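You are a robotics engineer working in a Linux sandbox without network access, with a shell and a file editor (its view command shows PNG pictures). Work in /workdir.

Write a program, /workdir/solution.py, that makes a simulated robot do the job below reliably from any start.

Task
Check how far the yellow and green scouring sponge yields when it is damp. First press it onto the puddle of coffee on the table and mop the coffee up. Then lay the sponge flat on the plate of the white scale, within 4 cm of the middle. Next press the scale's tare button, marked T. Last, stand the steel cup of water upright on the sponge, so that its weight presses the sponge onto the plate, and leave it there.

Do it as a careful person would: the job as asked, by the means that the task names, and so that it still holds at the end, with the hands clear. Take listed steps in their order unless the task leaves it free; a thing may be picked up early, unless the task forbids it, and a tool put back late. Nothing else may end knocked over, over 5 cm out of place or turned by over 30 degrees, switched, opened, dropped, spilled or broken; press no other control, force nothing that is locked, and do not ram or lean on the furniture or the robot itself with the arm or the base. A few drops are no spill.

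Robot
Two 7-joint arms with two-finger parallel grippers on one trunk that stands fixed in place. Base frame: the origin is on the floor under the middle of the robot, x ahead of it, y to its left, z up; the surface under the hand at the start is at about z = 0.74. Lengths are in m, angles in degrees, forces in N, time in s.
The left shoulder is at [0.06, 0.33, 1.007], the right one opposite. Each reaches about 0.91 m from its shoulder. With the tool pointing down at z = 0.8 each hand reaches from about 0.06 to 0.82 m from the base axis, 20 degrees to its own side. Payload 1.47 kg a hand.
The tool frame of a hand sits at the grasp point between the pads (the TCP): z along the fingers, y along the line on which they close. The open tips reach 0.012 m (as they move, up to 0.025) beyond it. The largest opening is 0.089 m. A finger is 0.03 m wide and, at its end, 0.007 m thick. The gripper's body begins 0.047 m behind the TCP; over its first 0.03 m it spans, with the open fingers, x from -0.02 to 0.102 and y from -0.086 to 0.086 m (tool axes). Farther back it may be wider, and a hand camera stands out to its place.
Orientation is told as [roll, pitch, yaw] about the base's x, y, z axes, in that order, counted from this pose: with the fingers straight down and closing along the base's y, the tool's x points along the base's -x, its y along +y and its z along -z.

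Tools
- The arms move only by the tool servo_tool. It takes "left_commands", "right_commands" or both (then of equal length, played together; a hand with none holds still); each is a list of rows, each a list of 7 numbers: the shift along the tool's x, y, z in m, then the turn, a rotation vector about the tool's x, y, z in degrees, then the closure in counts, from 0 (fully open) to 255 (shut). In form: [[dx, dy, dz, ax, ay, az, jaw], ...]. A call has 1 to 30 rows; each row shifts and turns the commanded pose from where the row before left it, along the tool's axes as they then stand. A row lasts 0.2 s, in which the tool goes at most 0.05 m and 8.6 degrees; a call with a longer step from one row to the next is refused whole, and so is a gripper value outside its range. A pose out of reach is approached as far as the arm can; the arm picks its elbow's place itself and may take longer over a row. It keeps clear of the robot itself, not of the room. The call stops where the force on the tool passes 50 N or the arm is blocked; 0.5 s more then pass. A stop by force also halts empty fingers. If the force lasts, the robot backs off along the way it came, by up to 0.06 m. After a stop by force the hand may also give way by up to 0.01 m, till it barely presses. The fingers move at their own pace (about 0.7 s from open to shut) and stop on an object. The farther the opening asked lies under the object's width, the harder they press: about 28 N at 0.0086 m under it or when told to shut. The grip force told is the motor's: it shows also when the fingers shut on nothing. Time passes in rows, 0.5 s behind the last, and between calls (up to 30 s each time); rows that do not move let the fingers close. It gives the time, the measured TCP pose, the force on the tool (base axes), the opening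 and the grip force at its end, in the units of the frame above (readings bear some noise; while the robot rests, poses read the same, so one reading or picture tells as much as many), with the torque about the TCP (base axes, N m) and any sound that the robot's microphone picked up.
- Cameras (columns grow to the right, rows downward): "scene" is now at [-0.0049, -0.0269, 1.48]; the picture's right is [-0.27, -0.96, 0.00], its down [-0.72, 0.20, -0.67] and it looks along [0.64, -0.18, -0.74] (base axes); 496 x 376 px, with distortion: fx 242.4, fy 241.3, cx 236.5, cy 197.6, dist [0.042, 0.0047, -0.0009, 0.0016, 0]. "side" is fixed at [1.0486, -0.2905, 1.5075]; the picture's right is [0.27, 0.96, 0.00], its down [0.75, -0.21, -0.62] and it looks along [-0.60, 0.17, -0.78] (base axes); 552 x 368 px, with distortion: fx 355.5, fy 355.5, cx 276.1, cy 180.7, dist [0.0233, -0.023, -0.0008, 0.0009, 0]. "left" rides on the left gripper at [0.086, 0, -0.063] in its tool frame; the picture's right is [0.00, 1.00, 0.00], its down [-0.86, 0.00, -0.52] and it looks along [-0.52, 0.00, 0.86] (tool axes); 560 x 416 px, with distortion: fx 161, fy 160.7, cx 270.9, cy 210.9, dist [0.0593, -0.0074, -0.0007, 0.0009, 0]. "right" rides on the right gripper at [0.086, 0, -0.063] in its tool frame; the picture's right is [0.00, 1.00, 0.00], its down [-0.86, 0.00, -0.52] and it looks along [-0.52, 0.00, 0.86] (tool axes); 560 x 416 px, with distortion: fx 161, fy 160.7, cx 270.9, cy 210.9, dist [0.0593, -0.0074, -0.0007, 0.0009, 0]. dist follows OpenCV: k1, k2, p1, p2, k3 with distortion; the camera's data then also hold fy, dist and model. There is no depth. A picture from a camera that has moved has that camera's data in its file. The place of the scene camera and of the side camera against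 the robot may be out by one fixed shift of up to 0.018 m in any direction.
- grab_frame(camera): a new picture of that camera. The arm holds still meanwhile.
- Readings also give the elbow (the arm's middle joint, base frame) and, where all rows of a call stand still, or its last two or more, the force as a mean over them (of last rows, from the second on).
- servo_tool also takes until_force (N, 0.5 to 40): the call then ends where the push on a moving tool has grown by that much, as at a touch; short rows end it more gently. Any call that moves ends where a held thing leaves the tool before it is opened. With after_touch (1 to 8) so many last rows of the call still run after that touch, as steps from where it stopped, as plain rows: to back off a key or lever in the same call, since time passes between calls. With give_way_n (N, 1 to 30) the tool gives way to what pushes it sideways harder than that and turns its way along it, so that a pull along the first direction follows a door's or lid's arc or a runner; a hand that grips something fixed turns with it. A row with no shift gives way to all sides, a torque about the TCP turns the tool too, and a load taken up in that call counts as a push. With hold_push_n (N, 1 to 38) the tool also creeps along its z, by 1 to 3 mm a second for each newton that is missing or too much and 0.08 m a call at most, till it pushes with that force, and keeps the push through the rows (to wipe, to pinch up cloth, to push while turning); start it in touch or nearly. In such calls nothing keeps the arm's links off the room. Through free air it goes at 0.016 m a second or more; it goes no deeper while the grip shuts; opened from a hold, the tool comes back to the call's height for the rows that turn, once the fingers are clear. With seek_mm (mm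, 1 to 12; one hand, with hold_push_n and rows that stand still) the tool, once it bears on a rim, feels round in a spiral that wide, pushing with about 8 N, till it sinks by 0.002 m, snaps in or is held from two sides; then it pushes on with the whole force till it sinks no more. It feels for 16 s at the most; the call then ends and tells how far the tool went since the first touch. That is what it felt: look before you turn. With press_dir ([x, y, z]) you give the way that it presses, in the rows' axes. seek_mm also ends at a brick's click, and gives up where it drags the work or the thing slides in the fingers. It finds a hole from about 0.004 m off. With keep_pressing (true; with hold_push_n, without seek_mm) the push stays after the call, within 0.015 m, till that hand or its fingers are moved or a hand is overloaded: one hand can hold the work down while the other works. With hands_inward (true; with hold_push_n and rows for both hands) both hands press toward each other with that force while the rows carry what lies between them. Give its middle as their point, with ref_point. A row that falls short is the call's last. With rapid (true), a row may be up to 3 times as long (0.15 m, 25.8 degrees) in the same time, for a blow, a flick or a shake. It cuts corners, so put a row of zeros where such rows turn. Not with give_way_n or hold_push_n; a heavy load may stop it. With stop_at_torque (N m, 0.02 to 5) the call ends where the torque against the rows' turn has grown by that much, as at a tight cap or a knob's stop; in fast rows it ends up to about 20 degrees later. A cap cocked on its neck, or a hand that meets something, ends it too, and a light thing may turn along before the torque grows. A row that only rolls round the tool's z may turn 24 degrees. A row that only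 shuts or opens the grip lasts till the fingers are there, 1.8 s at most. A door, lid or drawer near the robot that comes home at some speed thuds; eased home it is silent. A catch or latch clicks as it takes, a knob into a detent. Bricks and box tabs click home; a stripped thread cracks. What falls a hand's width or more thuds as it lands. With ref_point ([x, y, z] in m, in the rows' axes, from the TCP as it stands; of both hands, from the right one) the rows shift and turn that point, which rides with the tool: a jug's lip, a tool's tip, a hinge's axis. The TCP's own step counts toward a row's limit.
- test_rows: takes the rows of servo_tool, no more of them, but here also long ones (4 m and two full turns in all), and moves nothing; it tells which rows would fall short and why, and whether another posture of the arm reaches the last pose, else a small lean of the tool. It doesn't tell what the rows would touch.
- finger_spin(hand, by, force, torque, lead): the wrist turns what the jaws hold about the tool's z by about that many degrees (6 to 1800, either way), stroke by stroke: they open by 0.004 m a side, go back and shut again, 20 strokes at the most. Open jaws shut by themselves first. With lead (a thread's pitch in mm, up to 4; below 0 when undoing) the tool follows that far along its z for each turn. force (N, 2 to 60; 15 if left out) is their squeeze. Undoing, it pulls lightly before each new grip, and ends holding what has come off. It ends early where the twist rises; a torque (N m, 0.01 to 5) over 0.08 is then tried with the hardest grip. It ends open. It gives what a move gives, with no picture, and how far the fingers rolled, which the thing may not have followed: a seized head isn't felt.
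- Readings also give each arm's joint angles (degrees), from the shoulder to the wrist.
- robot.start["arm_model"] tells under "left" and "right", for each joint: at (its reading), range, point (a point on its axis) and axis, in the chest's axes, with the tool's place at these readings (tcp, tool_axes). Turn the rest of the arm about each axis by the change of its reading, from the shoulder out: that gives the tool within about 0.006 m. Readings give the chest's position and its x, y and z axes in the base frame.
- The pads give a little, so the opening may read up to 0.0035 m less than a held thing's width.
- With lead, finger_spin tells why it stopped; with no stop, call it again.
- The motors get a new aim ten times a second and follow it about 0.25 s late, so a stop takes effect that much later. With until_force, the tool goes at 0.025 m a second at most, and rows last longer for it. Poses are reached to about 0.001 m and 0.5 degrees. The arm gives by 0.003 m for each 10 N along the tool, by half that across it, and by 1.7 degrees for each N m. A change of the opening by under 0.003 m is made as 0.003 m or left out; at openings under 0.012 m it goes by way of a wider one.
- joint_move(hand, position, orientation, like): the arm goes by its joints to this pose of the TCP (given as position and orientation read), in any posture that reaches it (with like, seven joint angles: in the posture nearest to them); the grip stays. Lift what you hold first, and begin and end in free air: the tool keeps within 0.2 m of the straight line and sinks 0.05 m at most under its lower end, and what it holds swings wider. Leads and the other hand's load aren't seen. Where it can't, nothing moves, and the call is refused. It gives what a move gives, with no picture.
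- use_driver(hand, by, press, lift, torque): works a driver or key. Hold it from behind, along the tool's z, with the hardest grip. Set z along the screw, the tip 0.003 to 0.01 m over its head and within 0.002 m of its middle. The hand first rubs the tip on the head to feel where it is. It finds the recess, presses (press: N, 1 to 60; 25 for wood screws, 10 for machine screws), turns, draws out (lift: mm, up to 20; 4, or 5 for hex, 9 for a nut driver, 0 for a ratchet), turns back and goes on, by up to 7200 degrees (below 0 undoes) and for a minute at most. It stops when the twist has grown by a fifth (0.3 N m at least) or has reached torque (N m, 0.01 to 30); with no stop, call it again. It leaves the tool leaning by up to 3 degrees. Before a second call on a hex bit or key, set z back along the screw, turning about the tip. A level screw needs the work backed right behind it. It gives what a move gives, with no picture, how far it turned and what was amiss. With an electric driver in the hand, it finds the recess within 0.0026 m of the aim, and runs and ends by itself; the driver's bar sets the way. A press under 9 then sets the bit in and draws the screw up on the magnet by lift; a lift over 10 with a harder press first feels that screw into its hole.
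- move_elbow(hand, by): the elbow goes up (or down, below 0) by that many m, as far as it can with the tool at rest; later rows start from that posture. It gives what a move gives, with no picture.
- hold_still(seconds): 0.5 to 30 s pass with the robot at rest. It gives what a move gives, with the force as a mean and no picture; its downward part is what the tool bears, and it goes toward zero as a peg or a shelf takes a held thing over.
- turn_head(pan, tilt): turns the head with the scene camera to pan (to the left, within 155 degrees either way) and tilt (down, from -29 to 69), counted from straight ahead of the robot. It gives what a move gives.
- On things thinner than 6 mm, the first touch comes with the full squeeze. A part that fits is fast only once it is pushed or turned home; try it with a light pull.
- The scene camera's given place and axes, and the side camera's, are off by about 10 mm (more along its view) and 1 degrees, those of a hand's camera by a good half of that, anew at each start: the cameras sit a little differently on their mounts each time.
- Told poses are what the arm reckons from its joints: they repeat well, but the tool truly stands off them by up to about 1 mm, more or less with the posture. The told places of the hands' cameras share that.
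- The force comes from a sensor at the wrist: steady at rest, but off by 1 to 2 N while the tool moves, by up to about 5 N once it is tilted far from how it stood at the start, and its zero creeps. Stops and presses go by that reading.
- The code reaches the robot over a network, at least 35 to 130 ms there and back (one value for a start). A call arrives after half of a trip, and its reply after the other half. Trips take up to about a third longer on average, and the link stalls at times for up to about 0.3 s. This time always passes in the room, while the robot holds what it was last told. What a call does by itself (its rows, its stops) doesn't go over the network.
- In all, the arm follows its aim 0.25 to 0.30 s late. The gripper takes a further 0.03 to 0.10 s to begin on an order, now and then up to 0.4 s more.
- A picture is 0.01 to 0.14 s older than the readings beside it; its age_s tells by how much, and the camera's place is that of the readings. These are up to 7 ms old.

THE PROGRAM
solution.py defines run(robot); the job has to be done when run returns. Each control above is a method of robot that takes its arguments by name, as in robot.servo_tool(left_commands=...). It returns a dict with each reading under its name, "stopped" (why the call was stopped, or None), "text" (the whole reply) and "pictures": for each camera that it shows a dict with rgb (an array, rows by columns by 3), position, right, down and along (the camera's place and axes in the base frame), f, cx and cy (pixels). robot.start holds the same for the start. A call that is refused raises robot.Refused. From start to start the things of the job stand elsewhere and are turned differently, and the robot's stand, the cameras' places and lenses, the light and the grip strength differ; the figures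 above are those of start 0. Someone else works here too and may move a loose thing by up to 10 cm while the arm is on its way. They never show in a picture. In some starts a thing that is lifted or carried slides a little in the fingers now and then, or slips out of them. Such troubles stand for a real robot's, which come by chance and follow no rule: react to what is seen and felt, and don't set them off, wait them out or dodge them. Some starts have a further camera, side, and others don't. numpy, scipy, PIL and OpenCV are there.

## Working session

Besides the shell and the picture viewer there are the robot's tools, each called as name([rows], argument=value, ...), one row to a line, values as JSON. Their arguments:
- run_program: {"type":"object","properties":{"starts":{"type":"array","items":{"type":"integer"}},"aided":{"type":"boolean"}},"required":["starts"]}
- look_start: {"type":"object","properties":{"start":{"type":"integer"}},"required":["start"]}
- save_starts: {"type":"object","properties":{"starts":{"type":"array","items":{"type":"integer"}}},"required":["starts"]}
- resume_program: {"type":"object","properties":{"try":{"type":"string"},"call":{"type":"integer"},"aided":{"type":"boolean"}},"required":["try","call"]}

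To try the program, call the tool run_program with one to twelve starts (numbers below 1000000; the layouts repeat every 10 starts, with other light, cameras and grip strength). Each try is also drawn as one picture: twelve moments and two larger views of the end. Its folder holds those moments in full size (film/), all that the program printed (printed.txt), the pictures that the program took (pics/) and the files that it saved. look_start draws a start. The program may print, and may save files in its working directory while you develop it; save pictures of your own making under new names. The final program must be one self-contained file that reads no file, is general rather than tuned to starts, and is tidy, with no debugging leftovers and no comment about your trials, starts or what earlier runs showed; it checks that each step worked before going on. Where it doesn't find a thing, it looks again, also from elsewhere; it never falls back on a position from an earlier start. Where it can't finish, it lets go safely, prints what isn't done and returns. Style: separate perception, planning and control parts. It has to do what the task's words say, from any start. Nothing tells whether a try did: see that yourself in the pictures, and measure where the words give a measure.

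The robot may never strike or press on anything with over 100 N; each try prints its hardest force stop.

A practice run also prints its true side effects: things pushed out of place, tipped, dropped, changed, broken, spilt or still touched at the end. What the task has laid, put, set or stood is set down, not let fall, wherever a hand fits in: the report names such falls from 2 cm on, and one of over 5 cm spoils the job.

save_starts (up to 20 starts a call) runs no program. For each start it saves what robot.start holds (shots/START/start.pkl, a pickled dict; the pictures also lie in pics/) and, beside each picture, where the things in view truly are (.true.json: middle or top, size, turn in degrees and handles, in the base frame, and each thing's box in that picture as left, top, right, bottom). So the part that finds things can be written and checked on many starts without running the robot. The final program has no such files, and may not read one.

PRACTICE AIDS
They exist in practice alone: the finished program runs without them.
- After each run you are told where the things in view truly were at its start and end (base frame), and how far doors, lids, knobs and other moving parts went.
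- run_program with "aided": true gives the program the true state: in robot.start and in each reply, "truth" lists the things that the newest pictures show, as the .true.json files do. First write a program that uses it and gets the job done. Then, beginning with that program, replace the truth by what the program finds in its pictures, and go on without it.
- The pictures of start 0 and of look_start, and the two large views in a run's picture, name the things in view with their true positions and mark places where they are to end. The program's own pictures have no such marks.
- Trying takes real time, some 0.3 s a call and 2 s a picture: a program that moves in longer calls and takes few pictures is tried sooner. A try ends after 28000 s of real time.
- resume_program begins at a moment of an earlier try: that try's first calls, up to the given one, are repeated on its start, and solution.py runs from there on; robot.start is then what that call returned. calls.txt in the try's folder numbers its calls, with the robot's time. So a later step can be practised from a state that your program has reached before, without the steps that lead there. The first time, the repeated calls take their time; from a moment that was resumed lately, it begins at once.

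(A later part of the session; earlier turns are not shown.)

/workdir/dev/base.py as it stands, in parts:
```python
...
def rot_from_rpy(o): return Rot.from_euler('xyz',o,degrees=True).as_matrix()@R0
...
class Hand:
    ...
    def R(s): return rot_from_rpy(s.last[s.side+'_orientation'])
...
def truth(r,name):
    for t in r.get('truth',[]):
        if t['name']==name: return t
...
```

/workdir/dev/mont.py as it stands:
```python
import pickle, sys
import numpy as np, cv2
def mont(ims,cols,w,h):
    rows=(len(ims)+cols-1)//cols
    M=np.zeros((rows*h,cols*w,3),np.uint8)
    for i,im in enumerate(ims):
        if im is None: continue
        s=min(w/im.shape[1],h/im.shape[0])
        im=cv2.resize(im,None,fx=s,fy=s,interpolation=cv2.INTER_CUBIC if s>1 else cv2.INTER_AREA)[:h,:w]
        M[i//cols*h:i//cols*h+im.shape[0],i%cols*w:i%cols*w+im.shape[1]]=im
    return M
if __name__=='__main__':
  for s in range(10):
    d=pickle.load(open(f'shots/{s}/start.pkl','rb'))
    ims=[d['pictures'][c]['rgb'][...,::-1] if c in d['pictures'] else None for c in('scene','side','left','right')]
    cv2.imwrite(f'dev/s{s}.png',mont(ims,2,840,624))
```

run_program(starts=[0,1,2,3,4,5,6,7,8,9,15,17], aided=true)

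```text
start 0: the program ran to its end; ended at 29 s after 19 calls; force stops 0; side effects: none; picture: runs/007_start0/film.png
truly, at the start (base frame, m): sponge middle [0.443, -0.099, 0.756]; packing scale pan top [0.798, -0.09, 0.758], turned -90.0 degrees; packing scale tare button middle [0.694, -0.145, 0.759], slid to -0.0 (shut 0.0, open 0.002); steel cup middle [0.8, -0.3, 0.787], turned -90.0 degrees; white kettle lid middle [0.603, -0.37, 0.963], turned to -0.0 degrees (shut 0.0, open 82.0); white kettle middle [0.577, -0.36, 0.862], turned 160.0 degrees; white kettle switch middle [0.588, -0.261, 0.786], turned to 0.0 degrees (shut 0.0, open 14.0); kettle base middle [0.607, -0.371, 0.759], turned 160.0 degrees; wicker tray middle [0.67, -0.365, 0.767], turned -90.0 degrees; kettle base cord middle [0.698, -0.498, 0.824]; kettle base plug middle [0.75, -0.538, 0.93], turned -180.0 degrees
truly, at the end (base frame, m): sponge middle [0.443, -0.099, 0.756]; packing scale pan top [0.798, -0.09, 0.758], turned -90.0 degrees; packing scale tare button middle [0.694, -0.145, 0.759], slid to -0.0 (shut 0.0, open 0.002); steel cup middle [0.8, -0.3, 0.787], turned -90.0 degrees; packing scale middle [0.78, -0.09, 0.749], turned -90.0 degrees; white kettle switch middle [0.588, -0.261, 0.786], turned to 0.0 degrees (shut 0.0, open 14.0); polishing pad middle [0.79, 0.08, 0.757], turned -90.0 degrees; white kettle middle [0.577, -0.36, 0.862], turned 160.0 degrees; white kettle lid middle [0.603, -0.37, 0.963], turned to -0.0 degrees (shut 0.0, open 82.0); wicker tray middle [0.67, -0.365, 0.767], turned -90.0 degrees; kettle base middle [0.607, -0.371, 0.759], turned 160.0 degrees; root tea box middle [1.008, -0.33, 0.837], turned -83.0 degrees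; kettle base cord middle [0.698, -0.498, 0.824]; root tea box middle [1.011, -0.328, 0.772], turned -83.0 degrees
truly, parts that move: packing scale tare button slides from 0 (shut) to 2 (open) mm: -0 at the start, -0 to -0 on the way, -0 at the end; white kettle lid turns from 0 (shut) to 82 (open) degrees: -0 at the start, -0 to -0 on the way, -0 at the end; white kettle switch turns from 0 (shut) to 14 (open) degrees: 0 at the start, 0 to 0 on the way, 0 at the end

start 1: the program ran to its end; ended at 28 s after 19 calls; force stops 0; side effects: none; picture: runs/007_start1/film.png
truly, at the start (base frame, m): sponge middle [0.6, -0.117, 0.756]; packing scale pan top [0.798, -0.09, 0.758], turned -90.0 degrees; packing scale tare button middle [0.694, -0.145, 0.759], slid to -0.0 (shut 0.0, open 0.002); steel cup middle [0.8, -0.3, 0.787], turned -90.0 degrees; white kettle lid middle [0.603, -0.371, 0.963], turned to -0.0 degrees (shut 0.0, open 82.0); white kettle switch middle [0.588, -0.262, 0.786], turned to 0.0 degrees (shut 0.0, open 14.0); white kettle middle [0.577, -0.361, 0.862], turned 160.0 degrees; kettle base middle [0.607, -0.371, 0.759], turned 160.0 degrees; wicker tray middle [0.67, -0.365, 0.767], turned -90.0 degrees
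truly, at the end (base frame, m): sponge middle [0.6, -0.117, 0.756]; packing scale pan top [0.798, -0.09, 0.758], turned -90.0 degrees; packing scale tare button middle [0.694, -0.145, 0.759], slid to -0.0 (shut 0.0, open 0.002); steel cup middle [0.8, -0.3, 0.787], turned -90.0 degrees; packing scale middle [0.78, -0.09, 0.749], turned -90.0 degrees; white kettle switch middle [0.588, -0.262, 0.786], turned to 0.0 degrees (shut 0.0, open 14.0); polishing pad middle [0.79, 0.08, 0.757], turned -90.0 degrees; white kettle middle [0.577, -0.361, 0.862], turned 160.0 degrees; white kettle lid middle [0.603, -0.371, 0.963], turned to -0.0 degrees (shut 0.0, open 82.0); wicker tray middle [0.67, -0.365, 0.767], turned -90.0 degrees; kettle base middle [0.607, -0.371, 0.759], turned 160.0 degrees; root tea box middle [1.008, -0.33, 0.837], turned -83.0 degrees; kettle base cord middle [0.698, -0.499, 0.824]; root tea box middle [1.011, -0.328, 0.772], turned -83.0 degrees
truly, parts that move: packing scale tare button slides from 0 (shut) to 2 (open) mm: -0 at the start, -0 to -0 on the way, -0 at the end; white kettle lid turns from 0 (shut) to 82 (open) degrees: -0 at the start, -0 to -0 on the way, -0 at the end; white kettle switch turns from 0 (shut) to 14 (open) degrees: 0 at the start, 0 to 0 on the way, 0 at the end

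start 2: the program ran to its end; ended at 28 s after 19 calls; force stops 0; side effects: none; picture: runs/007_start2/film.png
truly, at the start (base frame, m): sponge middle [0.429, -0.076, 0.756]; packing scale pan top [0.798, -0.09, 0.758], turned -90.0 degrees; packing scale tare button middle [0.694, -0.145, 0.759], slid to -0.0 (shut 0.0, open 0.002); steel cup middle [0.8, -0.3, 0.787], turned -90.0 degrees; white kettle lid middle [0.603, -0.371, 0.963], turned to -0.0 degrees (shut 0.0, open 82.0); white kettle middle [0.577, -0.361, 0.862], turned 160.0 degrees; white kettle switch middle [0.588, -0.262, 0.786], turned to 0.0 degrees (shut 0.0, open 14.0); kettle base middle [0.607, -0.371, 0.759], turned 160.0 degrees; wicker tray middle [0.67, -0.365, 0.767], turned -90.0 degrees; kettle base cord middle [0.698, -0.499, 0.824]; kettle base plug middle [0.75, -0.538, 0.93], turned 180.0 degrees; polishing pad middle [0.79, 0.08, 0.757], turned -90.0 degrees; packing scale middle [0.78, -0.09, 0.749], turned -90.0 degrees
truly, at the end (base frame, m): sponge middle [0.429, -0.076, 0.756]; packing scale pan top [0.798, -0.09, 0.758], turned -90.0 degrees; packing scale tare button middle [0.694, -0.145, 0.759], slid to -0.0 (shut 0.0, open 0.002); steel cup middle [0.8, -0.3, 0.787], turned -90.0 degrees; packing scale middle [0.78, -0.09, 0.749], turned -90.0 degrees; white kettle switch middle [0.588, -0.262, 0.786], turned to 0.0 degrees (shut 0.0, open 14.0); polishing pad middle [0.79, 0.08, 0.757], turned -90.0 degrees; white kettle middle [0.577, -0.361, 0.862], turned 160.0 degrees; white kettle lid middle [0.603, -0.371, 0.963], turned to -0.0 degrees (shut 0.0, open 82.0); wicker tray middle [0.67, -0.365, 0.767], turned -90.0 degrees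; kettle base middle [0.607, -0.371, 0.759], turned 160.0 degrees; root tea box middle [1.008, -0.33, 0.837], turned -83.0 degrees; kettle base cord middle [0.698, -0.499, 0.824]; root tea box middle [1.011, -0.328, 0.772], turned -83.0 degrees
truly, parts that move: packing scale tare button slides from 0 (shut) to 2 (open) mm: -0 at the start, -0 to -0 on the way, -0 at the end; white kettle lid turns from 0 (shut) to 82 (open) degrees: -0 at the start, -0 to -0 on the way, -0 at the end; white kettle switch turns from 0 (shut) to 14 (open) degrees: 0 at the start, 0 to 0 on the way, 0 at the end

start 3: the program ran to its end; ended at 27 s after 19 calls; force stops 0; side effects: none; picture: runs/007_start3/film.png
truly, at the start (base frame, m): sponge middle [0.437, 0.005, 0.756]; packing scale pan top [0.798, -0.09, 0.758], turned -90.0 degrees; packing scale tare button middle [0.694, -0.145, 0.759], slid to -0.0 (shut 0.0, open 0.002); steel cup middle [0.8, -0.3, 0.787], turned -90.0 degrees; white kettle lid middle [0.603, -0.37, 0.963], turned to -0.0 degrees (shut 0.0, open 82.0); white kettle middle [0.577, -0.36, 0.862], turned 160.0 degrees; white kettle switch middle [0.588, -0.261, 0.786], turned to 0.0 degrees (shut 0.0, open 14.0); kettle base middle [0.607, -0.371, 0.759], turned 160.0 degrees; wicker tray middle [0.67, -0.365, 0.767], turned -90.0 degrees; polishing pad middle [0.79, 0.08, 0.757], turned -90.0 degrees
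truly, at the end (base frame, m): sponge middle [0.437, 0.005, 0.756]; packing scale pan top [0.798, -0.09, 0.758], turned -90.0 degrees; packing scale tare button middle [0.694, -0.145, 0.759], slid to -0.0 (shut 0.0, open 0.002); steel cup middle [0.8, -0.3, 0.787], turned -90.0 degrees; packing scale middle [0.78, -0.09, 0.749], turned -90.0 degrees; white kettle switch middle [0.588, -0.261, 0.786], turned to 0.0 degrees (shut 0.0, open 14.0); polishing pad middle [0.79, 0.08, 0.757], turned -90.0 degrees; white kettle middle [0.577, -0.36, 0.862], turned 160.0 degrees; white kettle lid middle [0.603, -0.37, 0.963], turned to -0.0 degrees (shut 0.0, open 82.0); wicker tray middle [0.67, -0.365, 0.767], turned -90.0 degrees; kettle base middle [0.607, -0.371, 0.759], turned 160.0 degrees; kettle base cord middle [0.698, -0.498, 0.824]; root tea box middle [1.011, -0.328, 0.772], turned -83.0 degrees
truly, parts that move: packing scale tare button slides from 0 (shut) to 2 (open) mm: -0 at the start, -0 to -0 on the way, -0 at the end; white kettle lid turns from 0 (shut) to 82 (open) degrees: -0 at the start, -0 to -0 on the way, -0 at the end; white kettle switch turns from 0 (shut) to 14 (open) degrees: 0 at the start, 0 to 0 on the way, 0 at the end

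start 4: the program ran to its end; ended at 29 s after 19 calls; force stops 0; side effects: none; picture: runs/007_start4/film.png
truly, at the start (base frame, m): sponge middle [0.577, -0.147, 0.756]; packing scale pan top [0.798, -0.09, 0.758], turned -90.0 degrees; packing scale tare button middle [0.694, -0.145, 0.759], slid to -0.0 (shut 0.0, open 0.002); steel cup middle [0.8, -0.3, 0.787], turned -90.0 degrees; white kettle lid middle [0.603, -0.37, 0.963], turned to -0.0 degrees (shut 0.0, open 82.0); white kettle middle [0.577, -0.36, 0.862], turned 160.0 degrees; white kettle switch middle [0.588, -0.261, 0.786], turned to 0.0 degrees (shut 0.0, open 14.0); kettle base middle [0.607, -0.371, 0.759], turned 160.0 degrees; wicker tray middle [0.67, -0.365, 0.767], turned -90.0 degrees; kettle base cord middle [0.698, -0.498, 0.824]; kettle base plug middle [0.75, -0.538, 0.93], turned -180.0 degrees; polishing pad middle [0.79, 0.08, 0.757], turned -90.0 degrees
truly, at the end (base frame, m): sponge middle [0.577, -0.147, 0.756]; packing scale pan top [0.798, -0.09, 0.758], turned -90.0 degrees; packing scale tare button middle [0.694, -0.145, 0.759], slid to -0.0 (shut 0.0, open 0.002); steel cup middle [0.8, -0.3, 0.787], turned -90.0 degrees; packing scale middle [0.78, -0.09, 0.749], turned -90.0 degrees; white kettle switch middle [0.588, -0.261, 0.786], turned to 0.0 degrees (shut 0.0, open 14.0); polishing pad middle [0.79, 0.08, 0.757], turned -90.0 degrees; white kettle middle [0.577, -0.36, 0.862], turned 160.0 degrees; white kettle lid middle [0.603, -0.37, 0.963], turned to -0.0 degrees (shut 0.0, open 82.0); wicker tray middle [0.67, -0.365, 0.767], turned -90.0 degrees; kettle base middle [0.607, -0.371, 0.759], turned 160.0 degrees; root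 tea box middle [1.008, -0.33, 0.837], turned -83.0 degrees; kettle base cord middle [0.698, -0.498, 0.824]; root tea box middle [1.011, -0.328, 0.772], turned -83.0 degrees
truly, parts that move: packing scale tare button slides from 0 (shut) to 2 (open) mm: -0 at the start, -0 to -0 on the way, -0 at the end; white kettle lid turns from 0 (shut) to 82 (open) degrees: -0 at the start, -0 to -0 on the way, -0 at the end; white kettle switch turns from 0 (shut) to 14 (open) degrees: 0 at the start, 0 to 0 on the way, 0 at the end

start 5: the program ran to its end; ended at 28 s after 19 calls; force stops 0; side effects: none; picture: runs/007_start5/film.png
truly, at the start (base frame, m): sponge middle [0.538, -0.182, 0.756]; packing scale pan top [0.798, -0.14, 0.758], turned -90.0 degrees; packing scale tare button middle [0.694, -0.195, 0.759], slid to -0.0 (shut 0.0, open 0.002); steel cup middle [0.8, -0.35, 0.787], turned -90.0 degrees; white kettle lid middle [0.603, -0.421, 0.963], turned to -0.0 degrees (shut 0.0, open 82.0); white kettle middle [0.577, -0.411, 0.862], turned 160.0 degrees; white kettle switch middle [0.588, -0.312, 0.786], turned to 0.0 degrees (shut 0.0, open 14.0); kettle base middle [0.607, -0.421, 0.759], turned 160.0 degrees; kettle base cord middle [0.698, -0.549, 0.824]; kettle base plug middle [0.75, -0.588, 0.93], turned 180.0 degrees; wicker tray middle [0.67, -0.415, 0.767], turned -90.0 degrees; polishing pad middle [0.79, 0.03, 0.757], turned -90.0 degrees
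truly, at the end (base frame, m): sponge middle [0.538, -0.182, 0.756]; packing scale pan top [0.798, -0.14, 0.758], turned -90.0 degrees; packing scale tare button middle [0.694, -0.195, 0.759], slid to -0.0 (shut 0.0, open 0.002); steel cup middle [0.8, -0.35, 0.787], turned -90.0 degrees; packing scale middle [0.78, -0.14, 0.749], turned -90.0 degrees; white kettle switch middle [0.588, -0.312, 0.786], turned to 0.0 degrees (shut 0.0, open 14.0); polishing pad middle [0.79, 0.03, 0.757], turned -90.0 degrees; white kettle middle [0.577, -0.411, 0.862], turned 160.0 degrees; white kettle lid middle [0.603, -0.421, 0.963], turned to -0.0 degrees (shut 0.0, open 82.0); wicker tray middle [0.67, -0.415, 0.767], turned -90.0 degrees; kettle base middle [0.607, -0.421, 0.759], turned 160.0 degrees; root tea box middle [1.008, -0.38, 0.837], turned -83.0 degrees; kettle base cord middle [0.698, -0.549, 0.824]; root tea box middle [1.011, -0.378, 0.772], turned -83.0 degrees
truly, parts that move: packing scale tare button slides from 0 (shut) to 2 (open) mm: -0 at the start, -0 to -0 on the way, -0 at the end; white kettle lid turns from 0 (shut) to 82 (open) degrees: -0 at the start, -0 to -0 on the way, -0 at the end; white kettle switch turns from 0 (shut) to 14 (open) degrees: 0 at the start, 0 to 0 on the way, 0 at the end

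start 6: the program ran to its end; ended at 29 s after 19 calls; force stops 0; side effects: none; picture: runs/007_start6/film.png
truly, at the start (base frame, m): sponge middle [0.557, -0.128, 0.756]; packing scale pan top [0.848, -0.09, 0.758], turned -90.0 degrees; packing scale tare button middle [0.744, -0.145, 0.759], slid to -0.0 (shut 0.0, open 0.002); steel cup middle [0.85, -0.3, 0.787], turned -90.0 degrees; white kettle lid middle [0.653, -0.371, 0.963], turned to -0.0 degrees (shut 0.0, open 82.0); white kettle middle [0.627, -0.361, 0.862], turned 160.0 degrees; white kettle switch middle [0.638, -0.262, 0.786], turned to 0.0 degrees (shut 0.0, open 14.0); kettle base middle [0.657, -0.371, 0.759], turned 160.0 degrees; wicker tray middle [0.72, -0.365, 0.767], turned -90.0 degrees
truly, at the end (base frame, m): sponge middle [0.557, -0.128, 0.756]; packing scale pan top [0.848, -0.09, 0.758], turned -90.0 degrees; packing scale tare button middle [0.744, -0.145, 0.759], slid to -0.0 (shut 0.0, open 0.002); steel cup middle [0.85, -0.3, 0.787], turned -90.0 degrees; packing scale middle [0.83, -0.09, 0.749], turned -90.0 degrees; white kettle switch middle [0.638, -0.262, 0.786], turned to 0.0 degrees (shut 0.0, open 14.0); polishing pad middle [0.84, 0.08, 0.757], turned -90.0 degrees; white kettle middle [0.627, -0.361, 0.862], turned 160.0 degrees; white kettle lid middle [0.653, -0.371, 0.963], turned to -0.0 degrees (shut 0.0, open 82.0); wicker tray middle [0.72, -0.365, 0.767], turned -90.0 degrees; kettle base middle [0.657, -0.371, 0.759], turned 160.0 degrees; root tea box middle [1.058, -0.33, 0.837], turned -83.0 degrees; kettle base cord middle [0.748, -0.499, 0.824]; root tea box middle [1.061, -0.328, 0.772], turned -83.0 degrees
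truly, parts that move: packing scale tare button slides from 0 (shut) to 2 (open) mm: -0 at the start, -0 to -0 on the way, -0 at the end; white kettle lid turns from 0 (shut) to 82 (open) degrees: -0 at the start, -0 to -0 on the way, -0 at the end; white kettle switch turns from 0 (shut) to 14 (open) degrees: 0 at the start, 0 to 0 on the way, 0 at the end

start 7: the program ran to its end; ended at 30 s after 19 calls; force stops 0; side effects: none; picture: runs/007_start7/film.png
truly, at the start (base frame, m): sponge middle [0.748, 0.098, 0.756]; packing scale pan top [0.848, -0.09, 0.758], turned -90.0 degrees; packing scale tare button middle [0.744, -0.145, 0.759], slid to -0.0 (shut 0.0, open 0.002); steel cup middle [0.85, -0.3, 0.787], turned -90.0 degrees; white kettle lid middle [0.653, -0.371, 0.963], turned to -0.0 degrees (shut 0.0, open 82.0); white kettle middle [0.627, -0.361, 0.862], turned 160.0 degrees; white kettle switch middle [0.638, -0.262, 0.786], turned to 0.0 degrees (shut 0.0, open 14.0); kettle base middle [0.657, -0.371, 0.759], turned 160.0 degrees
truly, at the end (base frame, m): sponge middle [0.748, 0.098, 0.756]; packing scale pan top [0.848, -0.09, 0.758], turned -90.0 degrees; packing scale tare button middle [0.744, -0.145, 0.759], slid to -0.0 (shut 0.0, open 0.002); steel cup middle [0.85, -0.3, 0.787], turned -90.0 degrees; packing scale middle [0.83, -0.09, 0.749], turned -90.0 degrees; white kettle switch middle [0.638, -0.262, 0.786], turned to 0.0 degrees (shut 0.0, open 14.0); polishing pad middle [0.84, 0.08, 0.757], turned -90.0 degrees; white kettle middle [0.627, -0.361, 0.862], turned 160.0 degrees; white kettle lid middle [0.653, -0.371, 0.963], turned to -0.0 degrees (shut 0.0, open 82.0); wicker tray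 middle [0.72, -0.365, 0.767], turned -90.0 degrees; kettle base middle [0.657, -0.371, 0.759], turned 160.0 degrees; root tea box middle [1.058, -0.33, 0.837], turned -83.0 degrees; kettle base cord middle [0.748, -0.499, 0.824]; root tea box middle [1.061, -0.328, 0.772], turned -83.0 degrees
truly, parts that move: packing scale tare button slides from 0 (shut) to 2 (open) mm: -0 at the start, -0 to -0 on the way, -0 at the end; white kettle lid turns from 0 (shut) to 82 (open) degrees: -0 at the start, -0 to -0 on the way, -0 at the end; white kettle switch turns from 0 (shut) to 14 (open) degrees: 0 at the start, 0 to 0 on the way, 0 at the end

start 8: the program ran to its end; ended at 29 s after 19 calls; force stops 0; side effects: none; picture: runs/007_start8/film.png
truly, at the start (base frame, m): sponge middle [0.443, -0.077, 0.756]; packing scale pan top [0.798, -0.09, 0.758], turned -90.0 degrees; packing scale tare button middle [0.694, -0.145, 0.759], slid to -0.0 (shut 0.0, open 0.002); steel cup middle [0.8, -0.3, 0.787], turned -90.0 degrees; white kettle lid middle [0.603, -0.371, 0.963], turned to -0.0 degrees (shut 0.0, open 82.0); white kettle middle [0.577, -0.361, 0.862], turned 160.0 degrees; white kettle switch middle [0.588, -0.262, 0.786], turned to 0.0 degrees (shut 0.0, open 14.0); kettle base middle [0.607, -0.371, 0.759], turned 160.0 degrees; wicker tray middle [0.67, -0.365, 0.767], turned -90.0 degrees
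truly, at the end (base frame, m): sponge middle [0.443, -0.077, 0.756]; packing scale pan top [0.798, -0.09, 0.758], turned -90.0 degrees; packing scale tare button middle [0.694, -0.145, 0.759], slid to -0.0 (shut 0.0, open 0.002); steel cup middle [0.8, -0.3, 0.787], turned -90.0 degrees; packing scale middle [0.78, -0.09, 0.749], turned -90.0 degrees; white kettle switch middle [0.588, -0.262, 0.786], turned to 0.0 degrees (shut 0.0, open 14.0); polishing pad middle [0.79, 0.08, 0.757], turned -90.0 degrees; white kettle middle [0.577, -0.361, 0.862], turned 160.0 degrees; white kettle lid middle [0.603, -0.371, 0.963], turned to -0.0 degrees (shut 0.0, open 82.0); wicker tray middle [0.67, -0.365, 0.767], turned -90.0 degrees; kettle base middle [0.607, -0.371, 0.759], turned 160.0 degrees; root tea box middle [1.008, -0.33, 0.837], turned -83.0 degrees; kettle base cord middle [0.698, -0.499, 0.824]; root tea box middle [1.011, -0.328, 0.772], turned -83.0 degrees
truly, parts that move: packing scale tare button slides from 0 (shut) to 2 (open) mm: -0 at the start, -0 to -0 on the way, -0 at the end; white kettle lid turns from 0 (shut) to 82 (open) degrees: -0 at the start, -0 to -0 on the way, -0 at the end; white kettle switch turns from 0 (shut) to 14 (open) degrees: 0 at the start, 0 to 0 on the way, 0 at the end

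start 9: the program ran to its end; ended at 30 s after 19 calls; force stops 0; side effects: none; picture: runs/007_start9/film.png
truly, at the start (base frame, m): sponge middle [0.429, 0.018, 0.756]; packing scale pan top [0.798, -0.09, 0.758], turned -90.0 degrees; packing scale tare button middle [0.694, -0.145, 0.759], slid to -0.0 (shut 0.0, open 0.002); steel cup middle [0.8, -0.3, 0.787], turned -90.0 degrees; white kettle lid middle [0.603, -0.371, 0.963], turned to -0.0 degrees (shut 0.0, open 82.0); white kettle middle [0.577, -0.361, 0.862], turned 160.0 degrees; white kettle switch middle [0.588, -0.262, 0.786], turned to 0.0 degrees (shut 0.0, open 14.0); kettle base middle [0.607, -0.371, 0.759], turned 160.0 degrees; wicker tray middle [0.67, -0.365, 0.767], turned -90.0 degrees; kettle base cord middle [0.698, -0.499, 0.824]; kettle base plug middle [0.75, -0.538, 0.93], turned 180.0 degrees; packing scale middle [0.78, -0.09, 0.749], turned -90.0 degrees
truly, at the end (base frame, m): sponge middle [0.429, 0.018, 0.756]; packing scale pan top [0.798, -0.09, 0.758], turned -90.0 degrees; packing scale tare button middle [0.694, -0.145, 0.759], slid to -0.0 (shut 0.0, open 0.002); steel cup middle [0.8, -0.3, 0.787], turned -90.0 degrees; packing scale middle [0.78, -0.09, 0.749], turned -90.0 degrees; white kettle switch middle [0.588, -0.262, 0.786], turned to 0.0 degrees (shut 0.0, open 14.0); polishing pad middle [0.79, 0.08, 0.757], turned -90.0 degrees; white kettle middle [0.577, -0.361, 0.862], turned 160.0 degrees; white kettle lid middle [0.603, -0.371, 0.963], turned to -0.0 degrees (shut 0.0, open 82.0); wicker tray middle [0.67, -0.365, 0.767], turned -90.0 degrees; kettle base middle [0.607, -0.371, 0.759], turned 160.0 degrees;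 root tea box middle [1.008, -0.33, 0.837], turned -83.0 degrees; kettle base cord middle [0.698, -0.499, 0.824]; root tea box middle [1.011, -0.328, 0.772], turned -83.0 degrees
truly, parts that move: packing scale tare button slides from 0 (shut) to 2 (open) mm: -0 at the start, -0 to -0 on the way, -0 at the end; white kettle lid turns from 0 (shut) to 82 (open) degrees: -0 at the start, -0 to -0 on the way, -0 at the end; white kettle switch turns from 0 (shut) to 14 (open) degrees: 0 at the start, 0 to 0 on the way, 0 at the end

start 15: the program ran to its end; ended at 27 s after 19 calls; force stops 0; side effects: none; picture: runs/007_start15/film.png
truly, at the start (base frame, m): sponge middle [0.538, -0.182, 0.756]; packing scale pan top [0.798, -0.14, 0.758], turned -90.0 degrees; packing scale tare button middle [0.694, -0.195, 0.759], slid to -0.0 (shut 0.0, open 0.002); steel cup middle [0.8, -0.35, 0.787], turned -90.0 degrees; white kettle lid middle [0.603, -0.421, 0.963], turned to -0.0 degrees (shut 0.0, open 82.0); white kettle middle [0.577, -0.411, 0.862], turned 160.0 degrees; white kettle switch middle [0.588, -0.312, 0.786], turned to 0.0 degrees (shut 0.0, open 14.0); kettle base middle [0.607, -0.421, 0.759], turned 160.0 degrees
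truly, at the end (base frame, m): sponge middle [0.538, -0.182, 0.756]; packing scale pan top [0.798, -0.14, 0.758], turned -90.0 degrees; packing scale tare button middle [0.694, -0.195, 0.759], slid to -0.0 (shut 0.0, open 0.002); steel cup middle [0.8, -0.35, 0.787], turned -90.0 degrees; packing scale middle [0.78, -0.14, 0.749], turned -90.0 degrees; white kettle switch middle [0.588, -0.312, 0.786], turned to 0.0 degrees (shut 0.0, open 14.0); polishing pad middle [0.79, 0.03, 0.757], turned -90.0 degrees; white kettle middle [0.577, -0.411, 0.862], turned 160.0 degrees; white kettle lid middle [0.603, -0.421, 0.963], turned to -0.0 degrees (shut 0.0, open 82.0); wicker tray middle [0.67, -0.415, 0.767], turned -90.0 degrees; kettle base middle [0.607, -0.421, 0.759], turned 160.0 degrees; root tea box middle [1.008, -0.38, 0.837], turned -83.0 degrees; kettle base cord middle [0.698, -0.549, 0.824]; root tea box middle [1.011, -0.378, 0.772], turned -83.0 degrees
truly, parts that move: packing scale tare button slides from 0 (shut) to 2 (open) mm: -0 at the start, -0 to -0 on the way, -0 at the end; white kettle lid turns from 0 (shut) to 82 (open) degrees: -0 at the start, -0 to -0 on the way, -0 at the end; white kettle switch turns from 0 (shut) to 14 (open) degrees: 0 at the start, 0 to 0 on the way, 0 at the end

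start 17: the program ran to its end; ended at 28 s after 19 calls; force stops 0; side effects: none; picture: runs/007_start17/film.png
truly, at the start (base frame, m): sponge middle [0.748, 0.098, 0.756]; packing scale pan top [0.848, -0.09, 0.758], turned -90.0 degrees; packing scale tare button middle [0.744, -0.145, 0.759], slid to -0.0 (shut 0.0, open 0.002); steel cup middle [0.85, -0.3, 0.787], turned -90.0 degrees; white kettle lid middle [0.653, -0.371, 0.963], turned to -0.0 degrees (shut 0.0, open 82.0); white kettle middle [0.627, -0.361, 0.862], turned 160.0 degrees; white kettle switch middle [0.638, -0.262, 0.786], turned to 0.0 degrees (shut 0.0, open 14.0); kettle base middle [0.657, -0.371, 0.759], turned 160.0 degrees; wicker tray middle [0.72, -0.365, 0.767], turned -90.0 degrees; kettle base cord middle [0.748, -0.499, 0.824]; kettle base plug middle [0.8, -0.538, 0.93], turned 180.0 degrees
truly, at the end (base frame, m): sponge middle [0.748, 0.098, 0.756]; packing scale pan top [0.848, -0.09, 0.758], turned -90.0 degrees; packing scale tare button middle [0.744, -0.145, 0.759], slid to -0.0 (shut 0.0, open 0.002); steel cup middle [0.85, -0.3, 0.787], turned -90.0 degrees; packing scale middle [0.83, -0.09, 0.749], turned -90.0 degrees; white kettle switch middle [0.638, -0.262, 0.786], turned to 0.0 degrees (shut 0.0, open 14.0); polishing pad middle [0.84, 0.08, 0.757], turned -90.0 degrees; white kettle middle [0.627, -0.361, 0.862], turned 160.0 degrees; white kettle lid middle [0.653, -0.371, 0.963], turned to -0.0 degrees (shut 0.0, open 82.0); wicker tray middle [0.72, -0.365, 0.767], turned -90.0 degrees; kettle base middle [0.657, -0.371, 0.759], turned 160.0 degrees; kettle base cord middle [0.748, -0.499, 0.824]; root tea box middle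 [1.061, -0.328, 0.772], turned -83.0 degrees
truly, parts that move: packing scale tare button slides from 0 (shut) to 2 (open) mm: -0 at the start, -0 to -0 on the way, -0 at the end; white kettle lid turns from 0 (shut) to 82 (open) degrees: -0 at the start, -0 to -0 on the way, -0 at the end; white kettle switch turns from 0 (shut) to 14 (open) degrees: 0 at the start, 0 to 0 on the way, 0 at the end
```

```bash
cd /workdir; mkdir -p parts; cat > parts/a_head.py <<'E'
"""Mop up the coffee with the sponge, lay the sponge on the scale, tare, and stand the cup on it.

Perception measures the things in pictures, mostly those of the hand cameras. Planning plays
paths on a model of the arm and picks those that keep clear of the room. Control carries them
out, and checks each step by sight or feel before the next one begins.
"""
from dataclasses import dataclass

import cv2
import numpy as np
from scipy.optimize import least_squares
from scipy.spatial.transform import Rotation

# ======================================================================================
# Sizes of the things and of the gripper (m)
# ======================================================================================
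SPONGE_LENGTH, SPONGE_WIDTH, SPONGE_HEIGHT = 0.096, 0.065, 0.032
SCALE_LENGTH, SCALE_WIDTH, SCALE_HEIGHT = 0.22, 0.17, 0.018
CUP_RADIUS, CUP_HEIGHT = 0.037, 0.078

FULL_OPENING = 0.089
UP = np.array([0.0, 0.0, 1.0])
FINGERS_DOWN = np.diag([-1.0, 1.0, -1.0])
E
cat > dev/cal.py <<'E'
from base import *
from scipy.optimize import least_squares
import glob,time,itertools
np.set_printoptions(precision=2,suppress=True,linewidth=160)
def und(c,px):
    K=np.array([[c['f'],0,c['cx']],[0,c['fy'],c['cy']],[0,0,1]])
    u=cv2.undistortPointsIter(np.array(px,float).reshape(-1,1,2),K,np.array(c['dist'],float),None,None,(3,30,1e-7)).reshape(-1,2)
    return np.c_[u,np.ones(len(u))]
def pose(c,x):
    A=np.array([c['right'],c['down'],c['along']]).T; A=Rot.from_matrix(A).as_matrix()
    return c['position']+A@x[:3],A@Rot.from_rotvec(x[3:]).as_matrix()
sift=cv2.SIFT_create(contrastThreshold=0.015,enable_precise_upscale=True)
def calib(P,sel):
    F=[]
    for c in P:
        g=cv2.cvtColor(c['rgb'],cv2.COLOR_RGB2GRAY); m=np.full(g.shape,255,np.uint8); m[330:]=0
        k,d=sift.detectAndCompute(g,m); F.append((np.array([p.pt for p in k]),d))
    M=[]
    for i,j in itertools.combinations(sel,2):
        m=cv2.BFMatcher().knnMatch(F[i][1],F[j][1],k=2); m=np.array([(a.queryIdx,a.trainIdx) for a,b in m if a.distance<0.75*b.distance])
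        a,b=F[i][0][m[:,0]],F[j][0][m[:,1]]; ok=np.linalg.norm(a-b,axis=1)>4
        M.append((i,j,und(P[i],a[ok]),und(P[j],b[ok])))
    def res(x):
        out=[]; Q=[pose(c,x) for c in P]
        for i,j,a,b in M:
            (pi,Ai),(pj,Aj)=Q[i],Q[j]; t=pj-pi; t/=np.linalg.norm(t)
            E=Ai.T@np.cross(np.eye(3),t)@Aj; l1=b@E.T; l2=a@E
            out.append(161*(a*l1).sum(1)/np.sqrt((l1[:,:2]**2).sum(1)+(l2[:,:2]**2).sum(1)))
        return np.concatenate(out)
    x=np.zeros(6); S=np.array([.005]*3+[.01]*3)
    for sc in (2,.7,.3):
        x=least_squares(lambda x:np.r_[res(x)/sc,0.5*x/S],x,loss='cauchy',x_scale=S).x
    r=res(x); return x,(np.abs(r)<1).sum(),len(r),np.median(np.abs(r))
def button(c,x,b):
    p,A=pose(c,x); v=A.T@(b-p); u=v[:2]/v[2]; r2=u@u; u=u*(1+c['dist'][0]*r2+c['dist'][1]*r2**2); px=u*[c['f'],c['fy']]+[c['cx'],c['cy']]
    g=cv2.cvtColor(c['rgb'],cv2.COLOR_RGB2GRAY).astype(float); r=int(0.017*161/v[2]); X,Y=np.round(px).astype(int)
    for _ in range(3):
        w=g[Y-r:Y+r+1,X-r:X+r+1]; yy,xx=np.mgrid[-r:r+1,-r:r+1]; w=np.clip(np.percentile(w,75)*0.8-w,0,None)*(xx**2+yy**2<=r*r); w=np.minimum(w,np.percentile(w[w>0],40))
        cx,cy=X+(w*xx).sum()/w.sum(),Y+(w*yy).sum()/w.sum(); X,Y=int(round(cx)),int(round(cy))
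    d=A@und(c,[[cx,cy]])[0]; return (p+d*(b[2]-p[2])/d[2]-b)[:2]*1000
if __name__=='__main__':
  for f in sorted(glob.glob('runs/007_*/survey.pkl')):
    D=pickle.load(open(f,'rb')); P=[d['pic'] for d in D]
    d=D[0]; R=rot_from_rpy(d['read']['right_orientation']); mount=R.T@(d['pic']['position']-d['read']['right_position'])
    b=np.array(truth(D[-1],'packing scale tare button')['handles'][0])
    print(f,'mount',mount*1000,P[0]['f'],P[0]['cx'],P[0]['cy'],P[0]['dist'][:2])
    for sel in (range(5),range(8)):
        t=time.time(); x,n,N,med=calib(P,sel)
        print('   ',x[:3]*1000,np.degrees(x[3:]),n,N,round(med,2),round(time.time()-t,1),*[button(P[i],x,b).round(1) for i in (5,6,7)])
E
python3 dev/cal.py
```

```text
runs/007_start0/survey.pkl mount [ 86.32  -0.07 -62.02] 161.0 270.9 210.9 [ 0.06 -0.01]
    [ 5.22 -2.   -5.92] [0.01 0.1  0.09] 303 561 0.53 0.6 [-0.4  0.8] [ 11.5 -15. ] [0.2 0.1]
    [ 4.83 -2.85 -5.61] [-0.04  0.12  0.09] 924 1694 0.56 0.9 [0.3 0.9] [ 12.  -14.5] [0.2 1. ]
runs/007_start1/survey.pkl mount [ 82.93   0.59 -58.44] 161.0 270.9 210.9 [ 0.06 -0.01]
    [  5.93   1.18 -17.61] [ 0.29 -0.41  0.56] 360 641 0.51 0.7 [-1.2  1.1] [  8.6 -10.9] [-0.6  0.1]
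    [  5.7    0.09 -17.7 ] [ 0.22 -0.41  0.59] 1140 1920 0.47 1.0 [-0.4  1.1] [  9.2 -10.6] [-0.6  1. ]
runs/007_start15/survey.pkl mount [ 85.3   -0.25 -62.62] 161.0 270.9 210.9 [ 0.06 -0.01]
    [1.1  2.94 0.21] [-0.53 -0.16 -0.65] 360 661 0.65 0.7 [-1.8  1.6] [ 13.6 -18.3] [-1.3  0.4]
    [0.65 1.27 0.19] [-0.64 -0.13 -0.62] 1089 1847 0.47 0.9 [-0.7  1.5] [ 14.5 -17.8] [-1.2  1.6]
runs/007_start17/survey.pkl mount [ 87.59   0.64 -61.22] 161.0 270.9 210.9 [ 0.06 -0.01]
    [ 3.95  9.17 17.42] [-0.17 -0.59 -0.25] 301 526 0.36 0.6 [-0.1  1.7] [ 3.8 -9.2] [0.  1.8]
    [ 3.97  8.23 17.39] [-0.24 -0.58 -0.22] 985 1606 0.37 0.9 [0.4 1.4] [ 3.6 -9.4] [0.3 2.4]
runs/007_start2/survey.pkl mount [ 88.8    0.43 -60.2 ] 161.0 270.9 210.9 [ 0.06 -0.01]
    [-2.06 12.78 -2.5 ] [-0.5  -0.01 -0.11] 204 394 0.89 0.6 [-1.5  0.3] [ 3.5 -9. ] [-0. -1.]
    [-3.79 10.77 -3.63] [-0.59  0.09  0.11] 602 1240 1.09 0.9 [-0.   0.4] [  4.9 -10.4] [-0.9  0.4]
runs/007_start3/survey.pkl mount [ 85.7    0.38 -62.43] 161.0 270.9 210.9 [ 0.06 -0.01]
    [-2.86  4.06  6.26] [-0.16 -0.18  0.63] 294 536 0.66 0.6 [-0.5  1.5] [  3.8 -12.1] [ 0.4 -0.9]
    [-2.87  1.76  5.38] [-0.32 -0.17  0.74] 931 1635 0.65 0.8 [0.8 0.5] [  4.1 -12.5] [0.9 0.2]
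runs/007_start4/survey.pkl mount [ 86.08   0.98 -61.82] 161.0 270.9 210.9 [ 0.06 -0.01]
    [ 4.63 -2.52 -2.96] [-0.32 -0.39 -0.15] 230 503 1.98 0.6 [-0.8  1.4] [ 11.6 -15.5] [ 0.8 -1.5]
    [ 3.99 -4.71 -2.76] [-0.41 -0.36 -0.1 ] 751 1511 1.04 1.0 [0.9 1.4] [  9.1 -18.3] [0.8 0.5]
runs/007_start5/survey.pkl mount [ 85.18  -0.27 -62.36] 161.0 270.9 210.9 [ 0.06 -0.01]
    [-0.26  2.15 -1.  ] [-0.05 -0.36 -0.89] 339 597 0.55 0.7 [-2.7  1.8] [  3.7 -12.2] [-1.5  0.5]
    [-0.65  0.82 -0.54] [-0.12 -0.33 -0.79] 1015 1738 0.54 0.8 [-1.8  1.9] [  3.5 -11.7] [-1.6  1.7]
runs/007_start6/survey.pkl mount [ 85.92   0.52 -62.1 ] 161.0 270.9 210.9 [ 0.06 -0.01]
    [-5.57  4.53  2.9 ] [-0.03 -0.22  0.02] 300 610 1.31 0.6 [0.4 1.1] [  4.1 -10.3] [1.2 0.3]
    [-5.78  2.74  3.34] [-0.18 -0.2   0.05] 947 1772 0.69 1.0 [1.5 1.1] [ 5.2 -9.7] [1.4 1.6]
runs/007_start7/survey.pkl mount [ 86.46  -0.46 -62.06] 161.0 270.9 210.9 [ 0.06 -0.01]
    [-3.26 -2.65 -9.13] [ 0.   -0.26 -0.17] 266 516 0.73 0.7 [0.1 1.1] [ 4.  -9.6] [0.5 0.4]
    [-2.93 -3.44 -9.12] [-0.07 -0.25 -0.06] 880 1596 0.6 0.9 [0.2 0.6] [ 4.3 -9.8] [0.8 0.7]
runs/007_start8/survey.pkl mount [ 85.31   0.45 -62.29] 161.0 270.9 210.9 [ 0.06 -0.01]
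    [-1.2  -1.15  7.74] [-0.39  0.    0.08] 305 539 0.51 0.6 [-0.7 -0.1] [  0.3 -12.7] [-0.4 -1.2]
    [-1.08 -2.28  7.58] [-0.46  0.    0.12] 974 1632 0.47 0.7 [ 0.  -0.5] [  1.  -12.7] [-0.1 -0.5]
runs/007_start9/survey.pkl mount [ 85.26  -0.24 -62.5 ] 161.0 270.9 210.9 [ 0.06 -0.01]
    [ -3.29  -2.44 -12.27] [ 0.65  0.17 -0.15] 276 575 1.57 0.6 [-1.4  1.3] [  4.5 -12.2] [-1.1  0.1]
    [ -3.59  -3.92 -11.66] [ 0.52  0.22 -0.11] 989 1793 0.62 0.9 [-0.5  1.4] [ 13.3 -16.8] [-1.   1.2]
```

```bash
cd /workdir; cat > parts/b_geom.py <<'E'


# ======================================================================================
# Geometry
# ======================================================================================
def unit(degrees):
    """The level unit vector with this heading."""
    return np.array([np.cos(np.radians(degrees)), np.sin(np.radians(degrees)), 0.0])


def heading_of(vector):
    return float(np.degrees(np.arctan2(vector[1], vector[0])))


def wrap(degrees, period=360.0):
    return (degrees + period / 2) % period - period / 2


def at_height(point, z):
    return np.array([point[0], point[1], z], float)


def level_distance(a, b):
    return float(np.hypot(a[0] - b[0], a[1] - b[1]))


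def turn_about(axis, degrees):
    return Rotation.from_euler(axis, degrees, degrees=True).as_matrix()


def leaning(heading, lean):
    """Tool axes with the fingers leaning from straight down toward `heading`, the camera on top."""
    return turn_about("z", heading) @ turn_about("y", -lean) @ turn_about("z", 180) @ FINGERS_DOWN


def axes_from_reading(orientation):
    return turn_about("xyz", orientation) @ FINGERS_DOWN


def reading_from_axes(axes):
    return Rotation.from_matrix(axes @ FINGERS_DOWN).as_euler("xyz", degrees=True)


def box_corners(xs, ys, zs):
    return np.array([(x, y, z) for x in xs for y in ys for z in zs], float)


def finger_reach(opening):
    """How far the finger tips stand beyond the TCP at this opening."""
    return 0.025 - 0.013 * (opening / FULL_OPENING) ** 2
E
cat > parts/c_cam.py <<'E'


# ======================================================================================
# Perception: pictures
# ======================================================================================
class View:
    """A picture with its camera. `mount` corrects the told pose: shift and turn in camera axes."""

    def __init__(self, picture, mount=None, hand=None):
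        self.rgb = np.ascontiguousarray(picture["rgb"])
        self.lens = np.array([[picture["f"], 0, picture["cx"]],
                              [0, picture.get("fy", picture["f"]), picture["cy"]],
                              [0, 0, 1]], float)
        self.dist = np.array(picture.get("dist", np.zeros(5)), float)
        self.told_position = np.array(picture["position"], float)
        told_axes = np.array([picture["right"], picture["down"], picture["along"]], float).T
        self.told_axes = Rotation.from_matrix(told_axes).as_matrix()
        self.hand = hand
        self.set_mount(np.zeros(6) if mount is None else mount)

    def pose_with(self, mount):
        return (self.told_position + self.told_axes @ mount[:3],
                self.told_axes @ Rotation.from_rotvec(mount[3:]).as_matrix())

    def set_mount(self, mount):
        self.position, self.axes = self.pose_with(mount)
        self.open = np.full(self.rgb.shape[:2], 255, np.uint8)
        if self.hand is not None:
            self._mask_gripper(*self.hand)

    def _mask_gripper(self, position, axes, opening):
        half, tip = opening / 2, finger_reach(opening)
        parts = [box_corners((-0.02, 0.03), (-0.06, 0.06), (-0.055, -0.046))]
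        for side in (1, -1):
            finger = box_corners((-0.016, 0.016), (side * (half - 0.002), side * (half + 0.011)),
                                 (tip - 0.05, tip + 0.002))
            knuckle = box_corners((-0.018, 0.02), (side * (half - 0.003), side * (half + 0.027)),
                                  (tip - 0.055, tip - 0.037))
            root = box_corners((-0.018, 0.022), (side * 0.02, side * (half + 0.045)), (-0.062, -0.05))
            parts += [finger, np.vstack([knuckle, root])]
        for part in parts:
            self.hide(position + part @ axes.T)

    def hide(self, points):
        """Blank out the convex body with these corners."""
        pixels, _ = self.project(points)
        cv2.fillConvexPoly(self.open, cv2.convexHull(np.round(pixels).astype(np.int32)), 0)

    def project(self, points):
        """Pixels of base-frame points, and which of them lie in front of the lens."""
        local = (np.asarray(points, float) - self.position) @ self.axes
        depth = local[..., 2]
        x, y = (local[..., i] / np.maximum(depth, 1e-3) for i in (0, 1))
        ahead = (depth > 1e-3) & (x * x + y * y < 5.0)
        r2 = np.minimum(x * x + y * y, 5.0)
        k1, k2, p1, p2, k3 = self.dist
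        radial = 1 + r2 * (k1 + r2 * (k2 + r2 * k3))
        u = x * radial + 2 * p1 * x * y + p2 * (r2 + 2 * x * x)
        v = y * radial + p1 * (r2 + 2 * y * y) + 2 * p2 * x * y
        pixels = np.stack([u * self.lens[0, 0] + self.lens[0, 2], v * self.lens[1, 1] + self.lens[1, 2]], -1)
        return np.clip(pixels, -4000, 4000), ahead

    def directions(self, pixels):
        """Camera-frame directions, at depth 1, of these pixels."""
        flat = cv2.undistortPointsIter(np.reshape(pixels, (-1, 1, 2)).astype(float), self.lens, self.dist,
                                       None, None, (3, 30, 1e-7)).reshape(-1, 2)
        return np.c_[flat, np.ones(len(flat))]

    def sample(self, points):
        """Colours at a 2-D array of base-frame points, and which of these are in plain view."""
        pixels, ahead = self.project(points)
        pixels = pixels.astype(np.float32)
        colours = cv2.remap(self.rgb, pixels, None, cv2.INTER_LINEAR, borderMode=cv2.BORDER_REPLICATE)
        seen = ahead & (cv2.remap(self.open, pixels, None, cv2.INTER_NEAREST) > 0)
        return colours.astype(np.float32), seen


class Chart:
    """A level grid over which pictures are laid flat: rows run along `heading`, columns to its left."""

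    def __init__(self, centre, length, width, step, heading=0.0):
        self.centre, self.step, self.heading = np.array(centre, float), step, heading
        self.middle = np.array([round(length / 2 / step), round(width / 2 / step)])
        self.shape = tuple(2 * self.middle + 1)
        self.points = self.point(*np.indices(self.shape))

    def point(self, row, column):
        ahead = (np.asarray(row)[..., None] - self.middle[0]) * self.step
        left = (np.asarray(column)[..., None] - self.middle[1]) * self.step
        return self.centre + ahead * unit(self.heading) + left * unit(self.heading + 90)

    def cell(self, points):
        offset = np.asarray(points) - self.centre
        return np.stack([offset @ unit(self.heading), offset @ unit(self.heading + 90)], -1) / self.step + self.middle

    def picture(self, views):
        """Colours and visibility of the cells; the median over several views drops glare and tall things."""
        colours, seen = map(np.array, zip(*(view.sample(self.points) for view in views)))
        if len(views) == 1:
            return colours[0], seen[0]
        count = seen.sum(0)
        ranked = np.sort(np.where(seen[..., None], colours, 255.0), axis=0)
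        rank = np.maximum(count - 1, 0) // 2
        return np.take_along_axis(ranked, rank[None, ..., None], 0)[0], count > 0


def calibrate_mount(views):
    """How a hand camera truly sits, from features matched between pictures taken at several poses."""
    sift, matcher = cv2.SIFT_create(contrastThreshold=0.015, enable_precise_upscale=True), cv2.BFMatcher()
    features = []
    for view in views:
        keys, descriptors = sift.detectAndCompute(cv2.cvtColor(view.rgb, cv2.COLOR_RGB2GRAY), view.open)
        features.append((np.array([key.pt for key in keys]), descriptors))
    pairs = []
    for i, (pixels_i, descriptors_i) in enumerate(features):
        for j, (pixels_j, descriptors_j) in enumerate(features[:i]):
            if min(len(pixels_i), len(pixels_j)) < 2:
                continue
            matches = [(a.queryIdx, a.trainIdx) for a, b in matcher.knnMatch(descriptors_i, descriptors_j, k=2)
                       if a.distance < 0.75 * b.distance
                       and np.linalg.norm(pixels_i[a.queryIdx] - pixels_j[a.trainIdx]) > 4]
            if matches:
                in_i, in_j = np.array(matches).T
                pairs.append((i, j, views[i].directions(pixels_i[in_i]), views[j].directions(pixels_j[in_j])))
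    if not pairs:
        return None

    def epipolar_pixels(mount):
        poses, errors = [view.pose_with(mount) for view in views], []
        for i, j, a, b in pairs:
            essential = poses[i][1].T @ np.cross(np.eye(3), poses[j][0] - poses[i][0]) @ poses[j][1]
            line_a, line_b = b @ essential.T, a @ essential
            errors.append((a * line_a).sum(1) / np.sqrt((line_a[:, :2] ** 2 + line_b[:, :2] ** 2).sum(1) + 1e-12))
        return np.concatenate(errors) * views[0].lens[0, 0]

    mount, spread = np.zeros(6), np.array([0.01] * 3 + [0.02] * 3)
    for tolerance in (2.0, 0.7, 0.3):
        mount = least_squares(lambda m: np.r_[epipolar_pixels(m) / tolerance, m / spread], mount,
                              loss="cauchy", x_scale=spread).x
    return mount if (np.abs(epipolar_pixels(mount)) < 1).sum() >= 60 else None
E
cat > dev/load.py <<'E'
import glob,pickle,sys,time,os
for f in sorted(glob.glob('/workdir/parts/*.py')): exec(compile(open(f).read(),f,'exec'))
from mont import mont
np.set_printoptions(precision=3,suppress=True,linewidth=170)
def truth(r,name):
    for t in r.get('truth',[]):
        if t['name']==name: return t
def mkview(d,mount=None,side='right'):
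    r=d['read']; return View(d['pic'],mount,(np.array(r[side+'_position']),axes_from_reading(r[side+'_orientation']),r[side+'_width']))
def surveys():
    cache='/workdir/dev/mounts.pkl'; C=pickle.load(open(cache,'rb')) if os.path.exists(cache) else {}
    for f in sorted(glob.glob('/workdir/runs/*/survey.pkl')):
        D=pickle.load(open(f,'rb')); V=[mkview(d) for d in D]
        if f not in C: C[f]=calibrate_mount(V); pickle.dump(C,open(cache,'wb'))
        for v in V: v.set_mount(C[f])
        T={t['name']:t for d in D for t in d['truth']}
        yield f.split('/')[-2],V,T
def show(rgb,seen=None):
    im=np.clip(rgb,0,255).astype(np.uint8)[...,::-1].copy()
    if seen is not None: im[~seen]=(im[~seen]*0.6+np.array([0,0,100])).astype(np.uint8)
    return im
E
cat > dev/t1.py <<'E'
from load import *
ims=[];m=[]
for n,V,T in surveys():
    ch=Chart([0.7,-0.15,0.74],0.8,0.9,0.002); c,s=ch.picture(V[:5]); ims.append(show(c,s)[::-1,::-1])
    if len(m)<4: m.append(show(V[6].rgb,V[6].open>0))
cv2.imwrite('dev/v.png',mont(ims[:8]+m,4,451,401))
E
python3 dev/t1.py
```

```text
(no output)
```

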